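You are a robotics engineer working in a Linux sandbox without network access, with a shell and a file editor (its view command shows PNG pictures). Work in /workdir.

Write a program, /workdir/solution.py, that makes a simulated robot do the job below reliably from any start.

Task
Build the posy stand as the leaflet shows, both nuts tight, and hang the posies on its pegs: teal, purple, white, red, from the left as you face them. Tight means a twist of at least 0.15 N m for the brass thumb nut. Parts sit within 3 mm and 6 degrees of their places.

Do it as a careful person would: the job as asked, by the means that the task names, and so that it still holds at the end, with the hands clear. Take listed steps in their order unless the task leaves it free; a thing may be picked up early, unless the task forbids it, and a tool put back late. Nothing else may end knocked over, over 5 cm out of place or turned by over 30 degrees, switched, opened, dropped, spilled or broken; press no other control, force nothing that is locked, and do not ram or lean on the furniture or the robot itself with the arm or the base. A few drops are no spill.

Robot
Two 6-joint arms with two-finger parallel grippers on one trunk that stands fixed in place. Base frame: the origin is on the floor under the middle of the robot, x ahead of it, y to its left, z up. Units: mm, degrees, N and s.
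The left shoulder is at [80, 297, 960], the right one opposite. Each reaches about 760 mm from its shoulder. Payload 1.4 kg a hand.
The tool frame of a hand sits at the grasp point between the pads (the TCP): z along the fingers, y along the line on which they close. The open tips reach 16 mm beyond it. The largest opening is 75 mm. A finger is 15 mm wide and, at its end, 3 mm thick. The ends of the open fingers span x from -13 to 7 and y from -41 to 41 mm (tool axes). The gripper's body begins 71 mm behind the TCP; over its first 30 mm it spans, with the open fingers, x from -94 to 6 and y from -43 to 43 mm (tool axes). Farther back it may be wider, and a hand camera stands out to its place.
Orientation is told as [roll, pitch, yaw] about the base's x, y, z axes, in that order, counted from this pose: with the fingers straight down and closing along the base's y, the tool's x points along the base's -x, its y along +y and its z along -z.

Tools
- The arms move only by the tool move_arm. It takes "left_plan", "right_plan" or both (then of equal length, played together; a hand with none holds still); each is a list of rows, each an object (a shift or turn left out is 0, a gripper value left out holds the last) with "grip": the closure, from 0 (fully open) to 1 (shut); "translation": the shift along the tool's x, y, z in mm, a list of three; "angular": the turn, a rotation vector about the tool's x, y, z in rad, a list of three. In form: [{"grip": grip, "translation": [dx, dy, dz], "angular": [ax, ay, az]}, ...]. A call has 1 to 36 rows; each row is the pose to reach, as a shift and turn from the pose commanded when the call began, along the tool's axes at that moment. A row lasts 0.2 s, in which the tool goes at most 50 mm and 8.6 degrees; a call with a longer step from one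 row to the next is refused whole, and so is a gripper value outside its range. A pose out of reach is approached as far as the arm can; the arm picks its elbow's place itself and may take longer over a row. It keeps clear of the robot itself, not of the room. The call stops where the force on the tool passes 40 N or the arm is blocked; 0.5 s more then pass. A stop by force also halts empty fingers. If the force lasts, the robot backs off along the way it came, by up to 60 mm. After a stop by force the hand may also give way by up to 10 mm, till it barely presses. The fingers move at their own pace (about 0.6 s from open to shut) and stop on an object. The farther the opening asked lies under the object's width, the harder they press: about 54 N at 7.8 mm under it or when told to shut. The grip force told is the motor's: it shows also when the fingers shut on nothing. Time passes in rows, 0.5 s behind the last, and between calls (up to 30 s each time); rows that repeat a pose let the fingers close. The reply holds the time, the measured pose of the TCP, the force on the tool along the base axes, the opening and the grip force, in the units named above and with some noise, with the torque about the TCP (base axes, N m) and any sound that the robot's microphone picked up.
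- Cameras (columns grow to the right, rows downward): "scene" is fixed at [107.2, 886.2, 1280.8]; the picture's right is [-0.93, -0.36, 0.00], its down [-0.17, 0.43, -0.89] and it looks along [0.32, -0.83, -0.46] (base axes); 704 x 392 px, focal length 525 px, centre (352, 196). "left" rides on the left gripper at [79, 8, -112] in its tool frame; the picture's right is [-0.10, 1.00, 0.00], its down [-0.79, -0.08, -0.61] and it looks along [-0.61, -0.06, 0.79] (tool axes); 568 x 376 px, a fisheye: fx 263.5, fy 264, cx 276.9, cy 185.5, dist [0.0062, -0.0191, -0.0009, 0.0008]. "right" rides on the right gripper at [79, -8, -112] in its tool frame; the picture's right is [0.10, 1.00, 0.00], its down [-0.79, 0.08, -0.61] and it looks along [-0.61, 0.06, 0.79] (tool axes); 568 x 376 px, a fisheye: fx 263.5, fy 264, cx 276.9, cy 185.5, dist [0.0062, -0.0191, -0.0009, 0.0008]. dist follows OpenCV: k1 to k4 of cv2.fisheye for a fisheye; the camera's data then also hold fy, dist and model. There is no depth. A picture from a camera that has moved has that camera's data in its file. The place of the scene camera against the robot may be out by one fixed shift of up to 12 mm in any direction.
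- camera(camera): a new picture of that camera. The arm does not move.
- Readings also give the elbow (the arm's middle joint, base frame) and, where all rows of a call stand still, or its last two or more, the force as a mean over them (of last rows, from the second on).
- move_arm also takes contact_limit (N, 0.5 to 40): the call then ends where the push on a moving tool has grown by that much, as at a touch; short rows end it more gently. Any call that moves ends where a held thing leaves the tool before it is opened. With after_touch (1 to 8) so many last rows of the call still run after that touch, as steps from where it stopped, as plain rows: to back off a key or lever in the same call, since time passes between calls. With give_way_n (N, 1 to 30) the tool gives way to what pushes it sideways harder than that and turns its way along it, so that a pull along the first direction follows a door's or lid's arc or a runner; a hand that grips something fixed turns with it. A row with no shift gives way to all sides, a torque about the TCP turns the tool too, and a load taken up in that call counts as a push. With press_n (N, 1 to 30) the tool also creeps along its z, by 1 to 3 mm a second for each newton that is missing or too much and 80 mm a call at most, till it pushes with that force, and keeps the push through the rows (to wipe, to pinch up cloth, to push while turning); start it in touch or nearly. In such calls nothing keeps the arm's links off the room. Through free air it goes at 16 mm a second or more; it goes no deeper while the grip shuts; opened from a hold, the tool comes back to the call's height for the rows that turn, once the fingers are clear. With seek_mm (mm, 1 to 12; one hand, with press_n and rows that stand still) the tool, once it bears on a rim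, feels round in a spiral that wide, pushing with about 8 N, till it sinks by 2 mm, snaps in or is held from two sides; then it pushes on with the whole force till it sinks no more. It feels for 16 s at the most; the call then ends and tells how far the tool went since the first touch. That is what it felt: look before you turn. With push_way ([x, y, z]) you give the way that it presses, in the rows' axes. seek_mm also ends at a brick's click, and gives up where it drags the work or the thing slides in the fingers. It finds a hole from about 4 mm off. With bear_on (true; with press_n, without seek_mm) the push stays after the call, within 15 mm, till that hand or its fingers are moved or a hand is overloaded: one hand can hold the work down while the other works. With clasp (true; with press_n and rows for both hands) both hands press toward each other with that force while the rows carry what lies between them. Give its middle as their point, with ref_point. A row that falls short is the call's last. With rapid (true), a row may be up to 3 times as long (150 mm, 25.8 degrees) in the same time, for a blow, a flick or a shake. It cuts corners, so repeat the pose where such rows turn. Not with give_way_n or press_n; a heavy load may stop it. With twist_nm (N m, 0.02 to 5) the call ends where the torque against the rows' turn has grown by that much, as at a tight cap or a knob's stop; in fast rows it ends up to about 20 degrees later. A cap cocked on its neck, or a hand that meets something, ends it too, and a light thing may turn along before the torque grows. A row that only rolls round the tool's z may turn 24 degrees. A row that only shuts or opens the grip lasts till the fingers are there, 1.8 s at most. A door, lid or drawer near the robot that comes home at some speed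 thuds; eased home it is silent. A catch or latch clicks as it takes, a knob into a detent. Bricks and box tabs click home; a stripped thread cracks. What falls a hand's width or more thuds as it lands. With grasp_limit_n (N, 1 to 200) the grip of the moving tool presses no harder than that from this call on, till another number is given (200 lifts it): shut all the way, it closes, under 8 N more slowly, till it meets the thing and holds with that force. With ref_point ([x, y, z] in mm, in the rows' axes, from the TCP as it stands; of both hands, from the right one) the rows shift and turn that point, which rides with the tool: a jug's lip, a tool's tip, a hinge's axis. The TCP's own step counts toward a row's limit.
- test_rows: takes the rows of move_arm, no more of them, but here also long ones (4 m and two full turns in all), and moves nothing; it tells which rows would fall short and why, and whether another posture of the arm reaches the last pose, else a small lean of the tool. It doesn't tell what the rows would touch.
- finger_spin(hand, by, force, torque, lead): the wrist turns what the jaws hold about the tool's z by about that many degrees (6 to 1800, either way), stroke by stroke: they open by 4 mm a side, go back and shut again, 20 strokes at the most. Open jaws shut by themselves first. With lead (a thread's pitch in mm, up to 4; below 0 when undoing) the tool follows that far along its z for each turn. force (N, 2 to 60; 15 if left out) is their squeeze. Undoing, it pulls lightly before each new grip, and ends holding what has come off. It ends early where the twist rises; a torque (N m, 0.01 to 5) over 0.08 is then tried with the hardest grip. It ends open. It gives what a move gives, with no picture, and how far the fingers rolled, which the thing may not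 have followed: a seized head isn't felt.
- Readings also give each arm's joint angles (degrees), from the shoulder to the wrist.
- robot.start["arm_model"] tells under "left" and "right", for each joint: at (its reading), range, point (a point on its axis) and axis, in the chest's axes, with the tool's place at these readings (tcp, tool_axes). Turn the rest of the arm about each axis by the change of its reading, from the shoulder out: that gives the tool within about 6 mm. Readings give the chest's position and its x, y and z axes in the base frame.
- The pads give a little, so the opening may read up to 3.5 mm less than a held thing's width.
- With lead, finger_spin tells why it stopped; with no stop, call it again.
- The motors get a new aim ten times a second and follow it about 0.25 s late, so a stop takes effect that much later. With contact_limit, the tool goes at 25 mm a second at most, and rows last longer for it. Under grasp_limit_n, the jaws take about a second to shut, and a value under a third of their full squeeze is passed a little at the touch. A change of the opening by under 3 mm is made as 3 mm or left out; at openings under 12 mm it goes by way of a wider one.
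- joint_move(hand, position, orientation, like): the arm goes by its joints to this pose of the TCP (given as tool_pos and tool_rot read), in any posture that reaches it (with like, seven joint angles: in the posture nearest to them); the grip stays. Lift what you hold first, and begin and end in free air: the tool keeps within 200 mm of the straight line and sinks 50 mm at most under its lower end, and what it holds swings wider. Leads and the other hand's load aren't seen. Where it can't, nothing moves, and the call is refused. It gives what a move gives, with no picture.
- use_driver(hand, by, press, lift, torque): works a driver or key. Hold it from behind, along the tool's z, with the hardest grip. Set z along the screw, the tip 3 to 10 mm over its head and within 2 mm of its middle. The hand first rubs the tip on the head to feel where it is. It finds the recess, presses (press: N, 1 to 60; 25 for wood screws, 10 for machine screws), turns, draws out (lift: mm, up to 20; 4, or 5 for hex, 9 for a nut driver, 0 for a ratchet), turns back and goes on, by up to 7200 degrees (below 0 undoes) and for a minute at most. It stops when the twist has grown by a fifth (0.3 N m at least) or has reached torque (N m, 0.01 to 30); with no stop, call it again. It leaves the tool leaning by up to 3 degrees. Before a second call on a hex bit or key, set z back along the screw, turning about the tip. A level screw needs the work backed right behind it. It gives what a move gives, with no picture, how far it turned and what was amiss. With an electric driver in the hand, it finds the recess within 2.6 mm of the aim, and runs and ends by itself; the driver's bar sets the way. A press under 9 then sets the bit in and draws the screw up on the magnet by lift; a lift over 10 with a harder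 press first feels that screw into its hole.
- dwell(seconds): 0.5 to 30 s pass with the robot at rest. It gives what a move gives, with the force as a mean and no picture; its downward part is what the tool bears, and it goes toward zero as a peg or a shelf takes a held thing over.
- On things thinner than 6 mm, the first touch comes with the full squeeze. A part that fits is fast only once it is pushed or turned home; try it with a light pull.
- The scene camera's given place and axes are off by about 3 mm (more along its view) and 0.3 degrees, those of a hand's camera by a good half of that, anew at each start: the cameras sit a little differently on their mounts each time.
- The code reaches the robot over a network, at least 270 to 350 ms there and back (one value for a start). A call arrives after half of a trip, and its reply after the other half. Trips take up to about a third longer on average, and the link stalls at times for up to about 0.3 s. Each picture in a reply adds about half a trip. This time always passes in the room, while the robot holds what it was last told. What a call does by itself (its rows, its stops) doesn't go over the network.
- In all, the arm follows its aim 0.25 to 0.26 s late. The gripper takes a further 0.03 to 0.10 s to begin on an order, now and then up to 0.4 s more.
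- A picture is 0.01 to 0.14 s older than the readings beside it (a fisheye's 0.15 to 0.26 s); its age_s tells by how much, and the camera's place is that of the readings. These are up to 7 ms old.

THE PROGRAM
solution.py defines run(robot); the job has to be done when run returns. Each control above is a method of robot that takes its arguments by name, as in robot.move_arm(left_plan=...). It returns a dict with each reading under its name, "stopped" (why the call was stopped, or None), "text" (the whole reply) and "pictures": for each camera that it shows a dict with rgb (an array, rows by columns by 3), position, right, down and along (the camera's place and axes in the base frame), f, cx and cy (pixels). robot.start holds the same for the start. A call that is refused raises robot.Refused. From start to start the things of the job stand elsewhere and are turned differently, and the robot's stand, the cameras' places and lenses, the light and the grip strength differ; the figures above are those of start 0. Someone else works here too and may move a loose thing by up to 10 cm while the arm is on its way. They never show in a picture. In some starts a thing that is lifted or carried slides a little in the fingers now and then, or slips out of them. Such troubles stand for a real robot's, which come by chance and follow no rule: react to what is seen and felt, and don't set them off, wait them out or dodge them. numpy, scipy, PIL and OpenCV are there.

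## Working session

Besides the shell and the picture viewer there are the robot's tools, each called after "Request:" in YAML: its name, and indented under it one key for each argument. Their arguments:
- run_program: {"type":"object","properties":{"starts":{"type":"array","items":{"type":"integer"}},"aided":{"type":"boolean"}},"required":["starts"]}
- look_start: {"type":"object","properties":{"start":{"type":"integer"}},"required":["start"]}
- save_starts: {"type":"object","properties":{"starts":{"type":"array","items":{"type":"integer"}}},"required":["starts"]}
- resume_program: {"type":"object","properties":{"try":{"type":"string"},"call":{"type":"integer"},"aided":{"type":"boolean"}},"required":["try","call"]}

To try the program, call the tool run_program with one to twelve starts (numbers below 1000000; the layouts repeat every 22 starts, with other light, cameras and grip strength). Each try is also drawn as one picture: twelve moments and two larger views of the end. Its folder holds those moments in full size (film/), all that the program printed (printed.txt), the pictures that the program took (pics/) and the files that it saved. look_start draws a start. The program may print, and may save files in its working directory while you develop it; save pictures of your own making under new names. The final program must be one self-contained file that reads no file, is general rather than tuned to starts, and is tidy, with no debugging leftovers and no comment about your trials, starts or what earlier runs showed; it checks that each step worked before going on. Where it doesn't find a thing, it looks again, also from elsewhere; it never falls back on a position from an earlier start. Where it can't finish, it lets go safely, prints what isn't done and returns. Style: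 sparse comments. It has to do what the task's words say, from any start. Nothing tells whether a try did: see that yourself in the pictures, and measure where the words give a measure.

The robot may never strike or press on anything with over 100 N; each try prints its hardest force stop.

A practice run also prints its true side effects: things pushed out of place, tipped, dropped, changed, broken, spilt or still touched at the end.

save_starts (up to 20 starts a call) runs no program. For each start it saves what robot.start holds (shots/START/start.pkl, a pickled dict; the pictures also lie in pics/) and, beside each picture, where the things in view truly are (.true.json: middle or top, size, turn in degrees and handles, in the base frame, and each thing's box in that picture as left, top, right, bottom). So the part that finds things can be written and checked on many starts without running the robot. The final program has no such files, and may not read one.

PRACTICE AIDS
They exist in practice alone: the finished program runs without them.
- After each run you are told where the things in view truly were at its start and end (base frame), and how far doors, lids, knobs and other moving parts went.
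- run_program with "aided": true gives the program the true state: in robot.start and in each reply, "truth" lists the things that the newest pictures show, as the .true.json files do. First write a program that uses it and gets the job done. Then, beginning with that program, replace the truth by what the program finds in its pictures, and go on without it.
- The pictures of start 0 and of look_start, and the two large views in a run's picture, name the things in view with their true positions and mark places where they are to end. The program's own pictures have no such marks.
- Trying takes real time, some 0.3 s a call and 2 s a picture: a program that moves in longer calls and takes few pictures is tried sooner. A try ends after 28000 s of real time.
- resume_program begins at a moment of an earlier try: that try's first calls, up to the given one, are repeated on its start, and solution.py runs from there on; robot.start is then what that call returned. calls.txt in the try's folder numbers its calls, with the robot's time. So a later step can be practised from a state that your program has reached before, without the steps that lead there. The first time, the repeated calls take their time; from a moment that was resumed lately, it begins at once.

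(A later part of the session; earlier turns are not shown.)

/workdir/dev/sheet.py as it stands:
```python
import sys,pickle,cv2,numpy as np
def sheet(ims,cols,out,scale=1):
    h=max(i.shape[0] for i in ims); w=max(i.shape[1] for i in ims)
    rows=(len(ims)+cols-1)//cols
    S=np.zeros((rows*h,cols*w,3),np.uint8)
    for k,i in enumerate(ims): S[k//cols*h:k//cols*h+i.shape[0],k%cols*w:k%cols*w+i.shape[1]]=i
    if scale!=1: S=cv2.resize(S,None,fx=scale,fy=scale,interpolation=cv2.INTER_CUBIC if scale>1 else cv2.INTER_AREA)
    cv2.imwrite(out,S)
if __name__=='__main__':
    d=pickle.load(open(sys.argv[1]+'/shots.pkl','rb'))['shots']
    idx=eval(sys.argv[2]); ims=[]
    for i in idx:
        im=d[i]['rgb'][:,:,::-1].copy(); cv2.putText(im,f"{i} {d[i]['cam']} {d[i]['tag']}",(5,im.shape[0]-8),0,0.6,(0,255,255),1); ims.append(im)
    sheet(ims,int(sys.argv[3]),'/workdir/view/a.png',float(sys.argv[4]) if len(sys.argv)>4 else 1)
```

Request:
run_program:
  starts: [22]
  aided: true

```text
start 22: the program crashed; ended at 242 s after 110 calls; force stops 1, the hardest at 41 N; side effects: none; picture: runs/008_start22/film.png
truly, at the start (base frame, mm): stand base middle [591.0, 94.0, 753.0], turned -112.0 degrees; square post middle [564.0, 312.0, 751.0], turned -92.0 degrees; square post middle [567.0, 411.0, 751.0], turned -85.0 degrees; peg rail middle [374.0, 285.0, 751.0], turned 84.0 degrees; teal posy middle [512.0, -221.0, 751.0], turned -103.0 degrees; purple posy middle [355.0, -191.0, 751.0], turned -90.0 degrees; white posy middle [301.0, -83.0, 751.0], turned -87.0 degrees; red posy middle [593.0, -115.0, 751.0], turned -93.0 degrees; brass thumb nut middle [248.0, 217.0, 747.0], turned 11.0 degrees; brass thumb nut middle [333.0, 9.0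, 747.0], turned -55.0 degrees
truly, at the end (base frame, mm): stand base middle [591.0, 94.0, 753.0], turned -112.0 degrees; square post middle [564.0, 312.0, 751.0], turned -92.0 degrees; square post middle [567.0, 411.0, 751.0], turned -85.0 degrees; peg rail middle [374.0, 285.0, 751.0], turned 84.0 degrees; teal posy middle [512.0, -221.0, 751.0], turned -103.0 degrees; purple posy middle [355.0, -191.0, 751.0], turned -90.0 degrees; white posy middle [301.0, -83.0, 751.0], turned -87.0 degrees; red posy middle [593.0, -115.0, 751.0], turned -93.0 degrees; brass thumb nut middle [248.0, 217.0, 747.0], turned 11.0 degrees; brass thumb nut middle [333.0, 9.0, 747.0], turned -55.0 degrees; posy stand leaflet middle [828.0, 84.0, 873.0], turned -94.0 degrees
4  0.63  0.26 -0.3   0.39 -0.27 -0.51 -0.05]
    [ 1.01 -1.16  0.13 -0.17  0.27 -0.45  0.23  0.39 -0.17]
    [ 0.51 -0.56 -0.77 -0.09  0.26 -0.23  0.06  0.12  0.33]
    [-0.49  0.84 -1.57  0.07  0.08  0.27 -0.27 -0.09  0.15]
    [-0.39  0.64 -0.97  0.05  0.03  0.27 -0.32 -0.07  0.12]
play [-0.39  0.64 -0.97  0.05  0.03  0.27 -0.32 -0.07  0.12]
    [-0.12  0.63 -2.46  0.05  0.25 -0.36  0.82 -0.05  0.25]
    [ 0.28 -0.27 -0.06  0.01  0.08  0.04 -0.27 -0.08  0.07]
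    [-0.22  0.73 -0.26  0.12 -0.05  0.3  -0.41 -0.19  0.07]
    [-0.62  0.03 -0.26 -0.03 -0.05  0.3  -0.38  0.07 -0.34]
    [ 0.08  0.23  0.64  0.01 -0.09 -0.03  0.11  0.08 -0.09]
play [ 0.08  0.23  0.64  0.01 -0.09 -0.03  0.11  0.08 -0.09]
30 [ 0.8  -0.4   2.3  -0.04 -0.32  0.02  0.    0.16 -0.12] [-0.43, 0.41, 0.56] [0.01, -0.01, 0.01]
45 [ 1.3  -0.8   7.   -0.05 -0.89 -0.19  0.69  0.2  -0.23] [-1.28, 0.48, 4.24] [0.03, 0.02, 0.04]
55 [ 1.6  -0.9  16.1  -0.04 -2.06 -0.52  2.19  0.16 -0.12] [-2.82, 1.99, 8.02] [0.06, 0.07, 0.03]
65 [ 1.7  -0.6  25.3   0.   -3.35 -0.65  3.61  0.18 -0.18] [-3.9, 2.1, 12.44] [0.06, 0.11, 0.01]
75 [ 1.4  -0.8  34.4  -0.04 -4.63 -0.81  5.14  0.16 -0.12] [-6.51, 3.99, 17.2] [0.06, 0.13, 0.05]
85 [ 1.6  -1.   43.6  -0.04 -5.81 -1.17  6.89  0.15 -0.13] [-7.99, 4.84, 22.11] [0.07, 0.11, 0.02]
30 [ 0.7  -2.1   3.7  -0.15 -0.4  -0.41  0.75 -0.05 -0.24] [-1.01, -0.1, 2.72] [0.0, 0.03, 0.01]
45 [ 0.5  -1.6  17.2  -0.2  -2.62 -0.37  2.8   0.12  0.25] [-5.59, 0.26, 10.66] [0.03, 0.16, -0.01]
55 [ 0.4  -1.8  26.3  -0.57 -3.97 -0.44  4.25  1.03  0.48] [-9.65, 1.12, 16.49] [-0.01, 0.15, -0.01]
65 [ 0.   -2.6  35.1  -1.22 -5.12 -0.71  5.9   2.45  1.05] [-14.4, 1.59, 22.75] [0.02, 0.16, 0.04]
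75 [ 0.   -3.   44.3  -1.57 -6.49 -0.81  7.45  3.19  1.76] [-17.81, 1.56, 28.12] [0.02, 0.21, 0.02]
stopped move_arm stopped in row 5 (left hand): the force on the tool passed its limit at 41 N (the readings are from after the stop); the commanded pose is now the measured one
Traceback (most recent call last):
  File "solution.py", line 41, in run
    send(line(shift(0,0,-z)@T0,4,4),'push'); print(z,err(S['cmd']),R.last['left_mean force'],R.last['left_ft_torque'])
                                                                   ~~~~~~^^^^^^^^^^^^^^^^^^^
KeyError: 'left_mean force'
```

```bash
cd /workdir; cat $(ls -d runs/*start22 | tail -1)/printed.txt | cut -c1-200; python3 dev/sheet.py $(ls -d runs/*start22 | tail -1) "[0,1,2]" 2 1.7
```

```text
plain [ 0.14  0.2  -0.74  0.09  0.42 -0.48  0.43 -0.16  0.05]
plain [-0.08  0.46 -1.8   0.1   0.42 -0.23  0.23 -0.17  0.24]
plain [-0.32  0.36  1.51 -0.03 -0.4   0.28 -0.15  0.11  0.17]
plain [-1.12 -0.93 -1.37 -0.28  0.19  0.01  0.11  0.24 -0.01]
plain [-0.14  0.52  1.47  0.07 -0.4   0.28 -0.17 -0.06  0.16]
dither [-0.9  -0.67 -1.8  -0.15 -0.01  0.42 -0.31  0.03  0.03]
dither [-0.34 -0.21 -0.82 -0.04 -0.02  0.22 -0.16  0.02 -0.21]
dither [-0.06  0.06  0.58  0.07 -0.04 -0.07  0.09 -0.2   0.14]
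dither [-0.66 -0.25 -1.31 -0.14  0.1   0.15 -0.05  0.18 -0.04]
dither [ 0.37  0.01  1.1   0.05  0.13 -0.46  0.38 -0.07  0.03]
dither_small [-0.6  -0.29 -0.79 -0.08  0.18 -0.1   0.18  0.06 -0.15]
dither_small [ 0.35 -0.06  0.3  -0.   -0.06  0.03 -0.11  0.01  0.11]
dither_small [-0.38  0.05 -0.79 -0.04  0.15 -0.06  0.13  0.07 -0.1 ]
dither_small [-1.15 -0.01 -1.02 -0.06 -0.11  0.4  -0.15  0.01 -0.13]
dither_small [-0.08 -0.49 -0.95 -0.09  0.11  0.04 -0.09  0.04  0.03]
    [ 0.18 -1.02  0.07 -0.04  0.11 -0.18  0.01 -0.27  0.27]
    [-0.52  0.48 -0.03  0.05  0.11 -0.16  0.32 -0.03 -0.07]
    [ 0.18  0.08 -0.83 -0.02  0.03  0.15 -0.18  0.09 -0.01]
    [-0.22  0.08 -0.73 -0.06  0.08  0.05  0.    0.15 -0.06]
    [-0.22  0.08 -0.73 -0.06  0.08  0.05  0.    0.15 -0.06]
play [-0.22  0.08 -0.73 -0.06  0.08  0.05  0.    0.15 -0.06]
    [ 0.17 -0.24  0.22  0.01 -0.22  0.29 -0.34 -0.12  0.16]
    [ 0.17 -0.34  0.32  0.   -0.21  0.25 -0.31 -0.12  0.15]
    [-0.53  0.66  0.82  0.06  0.3  -0.65  0.82  0.04 -0.25]
    [-0.03 -0.14 -2.18 -0.08  0.37 -0.08  0.05  0.22 -0.28]
    [ 0.47 -0.14 -1.18 -0.1   0.03  0.21 -0.34  0.26  0.03]
play [ 0.47 -0.14 -1.18 -0.1   0.03  0.21 -0.34  0.26  0.03]
    [ 0.66  0.02  2.09  0.04  0.13 -0.68  0.54 -0.03  0.17]
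    [-0.74  0.02 -2.71 -0.03  0.2   0.3  -0.19 -0.05  0.08]
    [ 0.06  0.32 -1.71  0.07  0.1   0.23 -0.21  0.   -0.3 ]
    [ 0.36  0.62  0.39  0.06  0.06 -0.18  0.15  0.06  0.19]
    [ 0.06 -0.38  0.09 -0.1   0.01 -0.04 -0.03  0.11  0.14]
play [ 0.06 -0.38  0.09 -0.1   0.01 -0.04 -0.03  0.11  0.14]
    [ 0.16 -0.86  1.81 -0.28 -0.07 -0.31  0.19  0.46  0.01]
    [-0.64  0.44 -1.49  0.12 -0.02  0.38 -0.19 -0.23 -0.11]
    [ 0.26 -0.56  0.71  0.01  0.09 -0.3   0.19 -0.15 -0.1 ]
    [ 0.16 -0.36 -0.29  0.03  0.05 -0.01 -0.06 -0.15 -0.08]
    [ 0.46  0.54  1.31  0.07  0.11 -0.47  0.39 -0.04  0.35]
play [ 0.46  0.54  1.31  0.07  0.11 -0.47  0.39 -0.04  0.35]
    [ 0.71  0.88 -2.14  0.11  0.63 -0.5   0.36  0.07  0.19]
    [ 0.31  0.58  0.26  0.05  0.07 -0.16  0.15  0.07  0.07]
    [-0.59 -0.72 -0.14 -0.16  0.01  0.01  0.04  0.09 -0.04]
    [-0.29 -0.82  0.06 -0.13 -0.29  0.44 -0.43  0.06 -0.18]
    [-0.49  0.68  0.36  0.15 -0.4   0.55 -0.34 -0.23 -0.01]
play [-0.49  0.68  0.36  0.15 -0.4   0.55 -0.34 -0.23 -0.01]
plain [ 0.34 -0.03 -0.06 -0.    0.06 -0.26  0.39  0.01  0.17]
plain [-0.89  0.98 -3.49  0.01  0.29  0.08  0.2   0.22 -0.36]
plain [-0.5  -0.69 -0.24 -0.1   0.    0.07 -0.08  0.04 -0.06]
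plain [-1.7  -0.35 -2.8  -0.13  0.14  0.32 -0.16  0.01  0.03]
plain [ 1.08  0.69 -2.24  0.26  0.4  -0.17 -0.02 -0.4   0.01]
dither [-0.63  0.52 -0.56 -0.   -0.04  0.34 -0.39  0.1  -0.13]
dither [ 0.21 -0.11  0.41 -0.04 -0.01 -0.13  0.16  0.12 -0.02]
dither [-0.1  -0.03  0.46  0.01 -0.1  -0.13  0.36  0.01 -0.25]
dither [-0.78  0.13 -0.67 -0.01 -0.04  0.19 -0.07 -0.03 -0.07]
dither [ 0.69  0.22 -0.3   0.1   0.14 -0.01 -0.25 -0.13  0.02]
dither_small [-1.55 -0.88 -2.48 -0.14  0.16  0.35 -0.37 -0.11  0.02]
dither_small [-0.36  0.67 -0.75  0.04  0.01  0.2  -0.21  0.02 -0.01]
dither_small [ 0.04 -0.02 -0.3  -0.06  0.06 -0.15  0.26  0.2  -0.06]
dither_small [-0.72  0.36 -1.13  0.01 -0.01 -0.09  0.53 -0.01 -0.09]
dither_small [-0.98 -0.39 -1.9  -0.01  0.1   0.06  0.17 -0.27  0.04]
    [-0.33 -1.03 -2.23 -0.31  0.4  -0.17  0.07  0.58 -0.07]
    [ 0.77  0.37  0.57  0.21 -0.03 -0.13  0.11 -0.4   0.03]
    [-0.53  0.47 -0.63  0.14 -0.07  0.09  0.16 -0.35 -0.02]
    [-0.13  0.07  0.07  0.04 -0.03  0.23 -0.41 -0.12  0.  ]
    [-0.43  0.77 -0.63  0.08 -0.04  0.14  0.01 -0.08  0.02]
play [-0.43  0.77 -0.63  0.08 -0.04  0.14  0.01 -0.08  0.02]
    [ 0.81  1.45  1.18  0.11 -0.12 -0.11  0.18  0.17  0.33]
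    [ 0.31  0.15  0.18  0.    0.02 -0.08  0.06  0.14 -0.24]
    [ 0.51 -0.25  0.38  0.05  0.05  0.05 -0.33 -0.13 -0.02]
    [-1.09  0.15 -1.52  0.    0.02  0.33 -0.27 -0.12 -0.06]
    [-0.99  0.45 -1.42  0.05 -0.    0.33 -0.25 -0.16 -0.03]
play [-0.99  0.45 -1.42  0.05 -0.    0.33 -0.25 -0.16 -0.03]
    [-0.22 -0.2  -0.2   0.01 -0.01 -0.04  0.17 -0.03 -0.34]
    [ 0.38 -0.1   0.5   0.03 -0.    0.04 -0.24 -0.16  0.41]
    [-0.62  0.5  -0.5  -0.01 -0.06  0.    0.31  0.13 -0.12]
    [ 0.58  0.4   0.5   0.09 -0.    0.04 -0.23 -0.09  0.13]
    [-0.02  0.    0.4  -0.05 -0.04  0.01 -0.03  0.14  0.08]
play [-0.02  0.    0.4  -0.05 -0.04  0.01 -0.03  0.14  0.08]
    [-0.39  1.14  0.63  0.26 -0.3   0.39 -0.27 -0.51 -0.05]
    [ 1.01 -1.16  0.13 -0.17  0.27 -0.45  0.23  0.39 -0.17]
    [ 0.51 -0.56 -0.77 -0.09  0.26 -0.23  0.06  0.12  0.33]
    [-0.49  0.84 -1.57  0.07  0.08  0.27 -0.27 -0.09  0.15]
    [-0.39  0.64 -0.97  0.05  0.03  0.27 -0.32 -0.07  0.12]
play [-0.39  0.64 -0.97  0.05  0.03  0.27 -0.32 -0.07  0.12]
    [-0.12  0.63 -2.46  0.05  0.25 -0.36  0.82 -0.05  0.25]
    [ 0.28 -0.27 -0.06  0.01  0.08  0.04 -0.27 -0.08  0.07]
    [-0.22  0.73 -0.26  0.12 -0.05  0.3  -0.41 -0.19  0.07]
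    [-0.62  0.03 -0.26 -0.03 -0.05  0.3  -0.38  0.07 -0.34]
    [ 0.08  0.23  0.64  0.01 -0.09 -0.03  0.11  0.08 -0.09]
play [ 0.08  0.23  0.64  0.01 -0.09 -0.03  0.11  0.08 -0.09]
30 [ 0.8  -0.4   2.3  -0.04 -0.32  0.02  0.    0.16 -0.12] [-0.43, 0.41, 0.56] [0.01, -0.01, 0.01]
45 [ 1.3  -0.8   7.   -0.05 -0.89 -0.19  0.69  0.2  -0.23] [-1.28, 0.48, 4.24] [0.03, 0.02, 0.04]
55 [ 1.6  -0.9  16.1  -0.04 -2.06 -0.52  2.19  0.16 -0.12] [-2.82, 1.99, 8.02] [0.06, 0.07, 0.03]
65 [ 1.7  -0.6  25.3   0.   -3.35 -0.65  3.61  0.18 -0.18] [-3.9, 2.1, 12.44] [0.06, 0.11, 0.01]
75 [ 1.4  -0.8  34.4  -0.04 -4.63 -0.81  5.14  0.16 -0.12] [-6.51, 3.99, 17.2] [0.06, 0.13, 0.05]
85 [ 1.6  -1.   43.6  -0.04 -5.81 -1.17  6.89  0.15 -0.13] [-7.99, 4.84, 22.11] [0.07, 0.11, 0.02]
30 [ 0.7  -2.1   3.7  -0.15 -0.4  -0.41  0.75 -0.05 -0.24] [-1.01, -0.1, 2.72] [0.0, 0.03, 0.01]
45 [ 0.5  -1.6  17.2  -0.2  -2.62 -0.37  2.8   0.12  0.25] [-5.59, 0.26, 10.66] [0.03, 0.16, -0.01]
55 [ 0.4  -1.8  26.3  -0.57 -3.97 -0.44  4.25  1.03  0.48] [-9.65, 1.12, 16.49] [-0.01, 0.15, -0.01]
65 [ 0.   -2.6  35.1  -1.22 -5.12 -0.71  5.9   2.45  1.05] [-14.4, 1.59, 22.75] [0.02, 0.16, 0.04]
75 [ 0.   -3.   44.3  -1.57 -6.49 -0.81  7.45  3.19  1.76] [-17.81, 1.56, 28.12] [0.02, 0.21, 0.02]
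stopped move_arm stopped in row 5 (left hand): the force on the tool passed its limit at 41 N (the readings are from after the stop); the commanded pose is now the measured one
Traceback (most recent call last):
  File "solution.py", line 41, in run
    send(line(shift(0,0,-z)@T0,4,4),'push'); print(z,err(S['cmd']),R.last['left_mean force'],R.last['left_ft_torque'])
                                                                   ~~~~~~^^^^^^^^^^^^^^^^^^^
KeyError: 'left_mean force'Traceback (most recent call last):
  File "/workdir/dev/sheet.py", line 10, in <module>
    d=pickle.load(open(sys.argv[1]+'/shots.pkl','rb'))['shots']
                  ~~~~^^^^^^^^^^^^^^^^^^^^^^^^^^^^^^^
FileNotFoundError: [Errno 2] No such file or directory: 'runs/008_start22/shots.pkl'
```

```bash
cd /workdir; ls; ls dev dev/src runs; cat dev/src/a_geometry.py
```

```text
dev
pics
runs
shots
solution.py
start0
view
dev:
__pycache__
a.log
b.log
ba0.py
ba1.py
ba2.py
cal_006_start1.pkl
cal_006_start19.pkl
cal_006_start4.pkl
cal_006_start9.pkl
cam.py
fit0.py
fit1.py
geo.py
kin.py
kin2.py
kin3.py
kin4.py
rb.py
sheet.py
src
t1.py
t2.py
t3.py
t4.py
t5.py

dev/src:
__pycache__
a_geometry.py

runs:
003_start7
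004_start0
005_start0
006_start1
006_start19
006_start4
006_start9
007_start22
008_start22
"""Builds the posy stand and hangs the posies on it.

Edge models of the parts are fitted to the hand cameras' pictures. One Kalman filter holds the
parts' poses and the arms' calibration, and all moves are planned on that estimate.
Lengths are in mm; poses are 4x4 matrices.
"""
import cv2
import numpy as np
from scipy.spatial.transform import Rotation

X, Y, Z = np.eye(3)
DEG = np.pi / 180
TABLE = 740.0


def unit(v):
    v = np.asarray(v, float)
    return v / np.maximum(np.linalg.norm(v, axis=-1, keepdims=True), 1e-12)


def pose(R=np.eye(3), p=(0, 0, 0)):
    T = np.eye(4)
    T[:3, :3], T[:3, 3] = R, p
    return T


def shift(x=0.0, y=0.0, z=0.0):
    return pose(p=(x, y, z))


def turn(v):
    return cv2.Rodrigues(np.array(v, float))[0]


def turn_of(T):
    return Rotation.from_matrix(T[:3, :3]).as_rotvec()


def spin(axis, degrees):
    return pose(turn(axis * degrees * DEG))


def inv(T):
    return pose(T[:3, :3].T, -T[:3, :3].T @ T[:3, 3])


def carry(T, points):
    return np.asarray(points, float) @ T[:3, :3].T + T[:3, 3]


def nudge(d):
    return pose(turn(d[3:]), d[:3])


def nudge_of(T):
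    return np.r_[T[:3, 3], turn_of(T)]


def twists(T):
    """Maps small motions in the frame T to twists about the world's origin."""
    A = np.zeros((6, 6))
    A[:3, :3] = A[3:, 3:] = T[:3, :3]
    A[:3, 3:] = np.cross(T[:3, 3], T[:3, :3].T).T
    return A


def blend(A, B, s):
    """The pose at share s of the straight way from A to B."""
    return A @ nudge(s * nudge_of(inv(A) @ B))


def about(point, axis, degrees):
    return shift(*point) @ spin(axis, degrees) @ shift(*-np.asarray(point))


def yaw_of(T):
    return np.arctan2(T[1, 0], T[0, 0]) / DEG


def wrap(degrees, period=360.0):
    return (degrees + period / 2) % period - period / 2


def gap(A, B):
    """Distance and angle in degrees between two poses."""
    return np.linalg.norm(A[:3, 3] - B[:3, 3]), np.linalg.norm(turn_of(inv(A) @ B)) / DEG


def hand_pose(p, yaw=0.0, pitch=0.0, roll=0.0):
    return shift(*p) @ spin(Z, yaw) @ spin(Y, pitch) @ spin(X, roll) @ spin(Y, 180)


class Chain:
    """Kinematics of one arm: base yaw, shoulder, elbow, wrist pitch, wrist yaw, roll."""
    LINKS = np.array([[0, 0, 0], [20, 0, 0], [0, 0, 264], [245, 0, 60], [74, 0, 0], [0, 0, 0]], float)
    AXES = np.array([Z, Y, Y, Y, Z, X])
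    TOOL = shift(166.25, 0, -44) @ spin(Y, 90)
    LOW = np.array([-140, -88, -88, -88, -88, -118]) * DEG
    HIGH = np.array([140, 118, 85, 88, 88, 118]) * DEG

    def __init__(self, root):
        self.root = np.array(root, float)

    def frames(self, q):
        T, out = shift(*self.root), []
        for link, axis, angle in zip(self.LINKS, self.AXES, q):
            T = T @ pose(turn(axis * angle), link)
            out.append(T)
        return out + [T @ self.TOOL]

    def tool(self, q):
        return self.frames(q)[-1]

    def screws(self, frames):
        axes = np.array([F[:3, :3] @ a for F, a in zip(frames, self.AXES)])
        return np.r_[np.cross([F[:3, 3] for F in frames[:6]], axes).T, axes.T]

    def solve(self, T):
        """Joint angles for a tool pose, and the room to the nearest limit in degrees."""
        w = T[:3, 3] - 44 * T[:3, 0] - 166.25 * T[:3, 2] - self.root
        yaw = np.arctan2(w[1], w[0])
        c, s = np.cos(yaw), np.sin(yaw)
        R = np.array([[c, s, 0], [-s, c, 0], [0, 0, 1]]) @ T[:3, :3]
        dip = np.arctan2(-R[2, 2], R[0, 2])
        bend = np.arcsin(np.clip(R[1, 2], -1, 1))
        up = np.array([np.sin(dip), 0, np.cos(dip)])
        roll = np.arctan2(up @ R[:, 1], -up @ R[:, 0])
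        r, h = np.hypot(w[0], w[1]) - 20 - 74 * np.cos(dip), w[2] + 74 * np.sin(dip)
        upper, fore, d = 264.0, np.hypot(245, 60), np.hypot(r, h)
        at_shoulder = np.arccos(np.clip((upper ** 2 + d * d - fore ** 2) / (2 * upper * d), -1, 1))
        at_elbow = np.arccos(np.clip((upper ** 2 + fore ** 2 - d * d) / (2 * upper * fore), -1, 1))
        shoulder = np.arctan2(r, h) - at_shoulder
        elbow = np.pi / 2 - at_elbow + np.arctan2(60, 245)
        q = np.array([yaw, shoulder, elbow, dip - shoulder - elbow, bend, roll])
        room = min((q - self.LOW).min(), (self.HIGH - q).min()) / DEG
        return q, min(room, (upper + fore - 4 - d) / 2)
```

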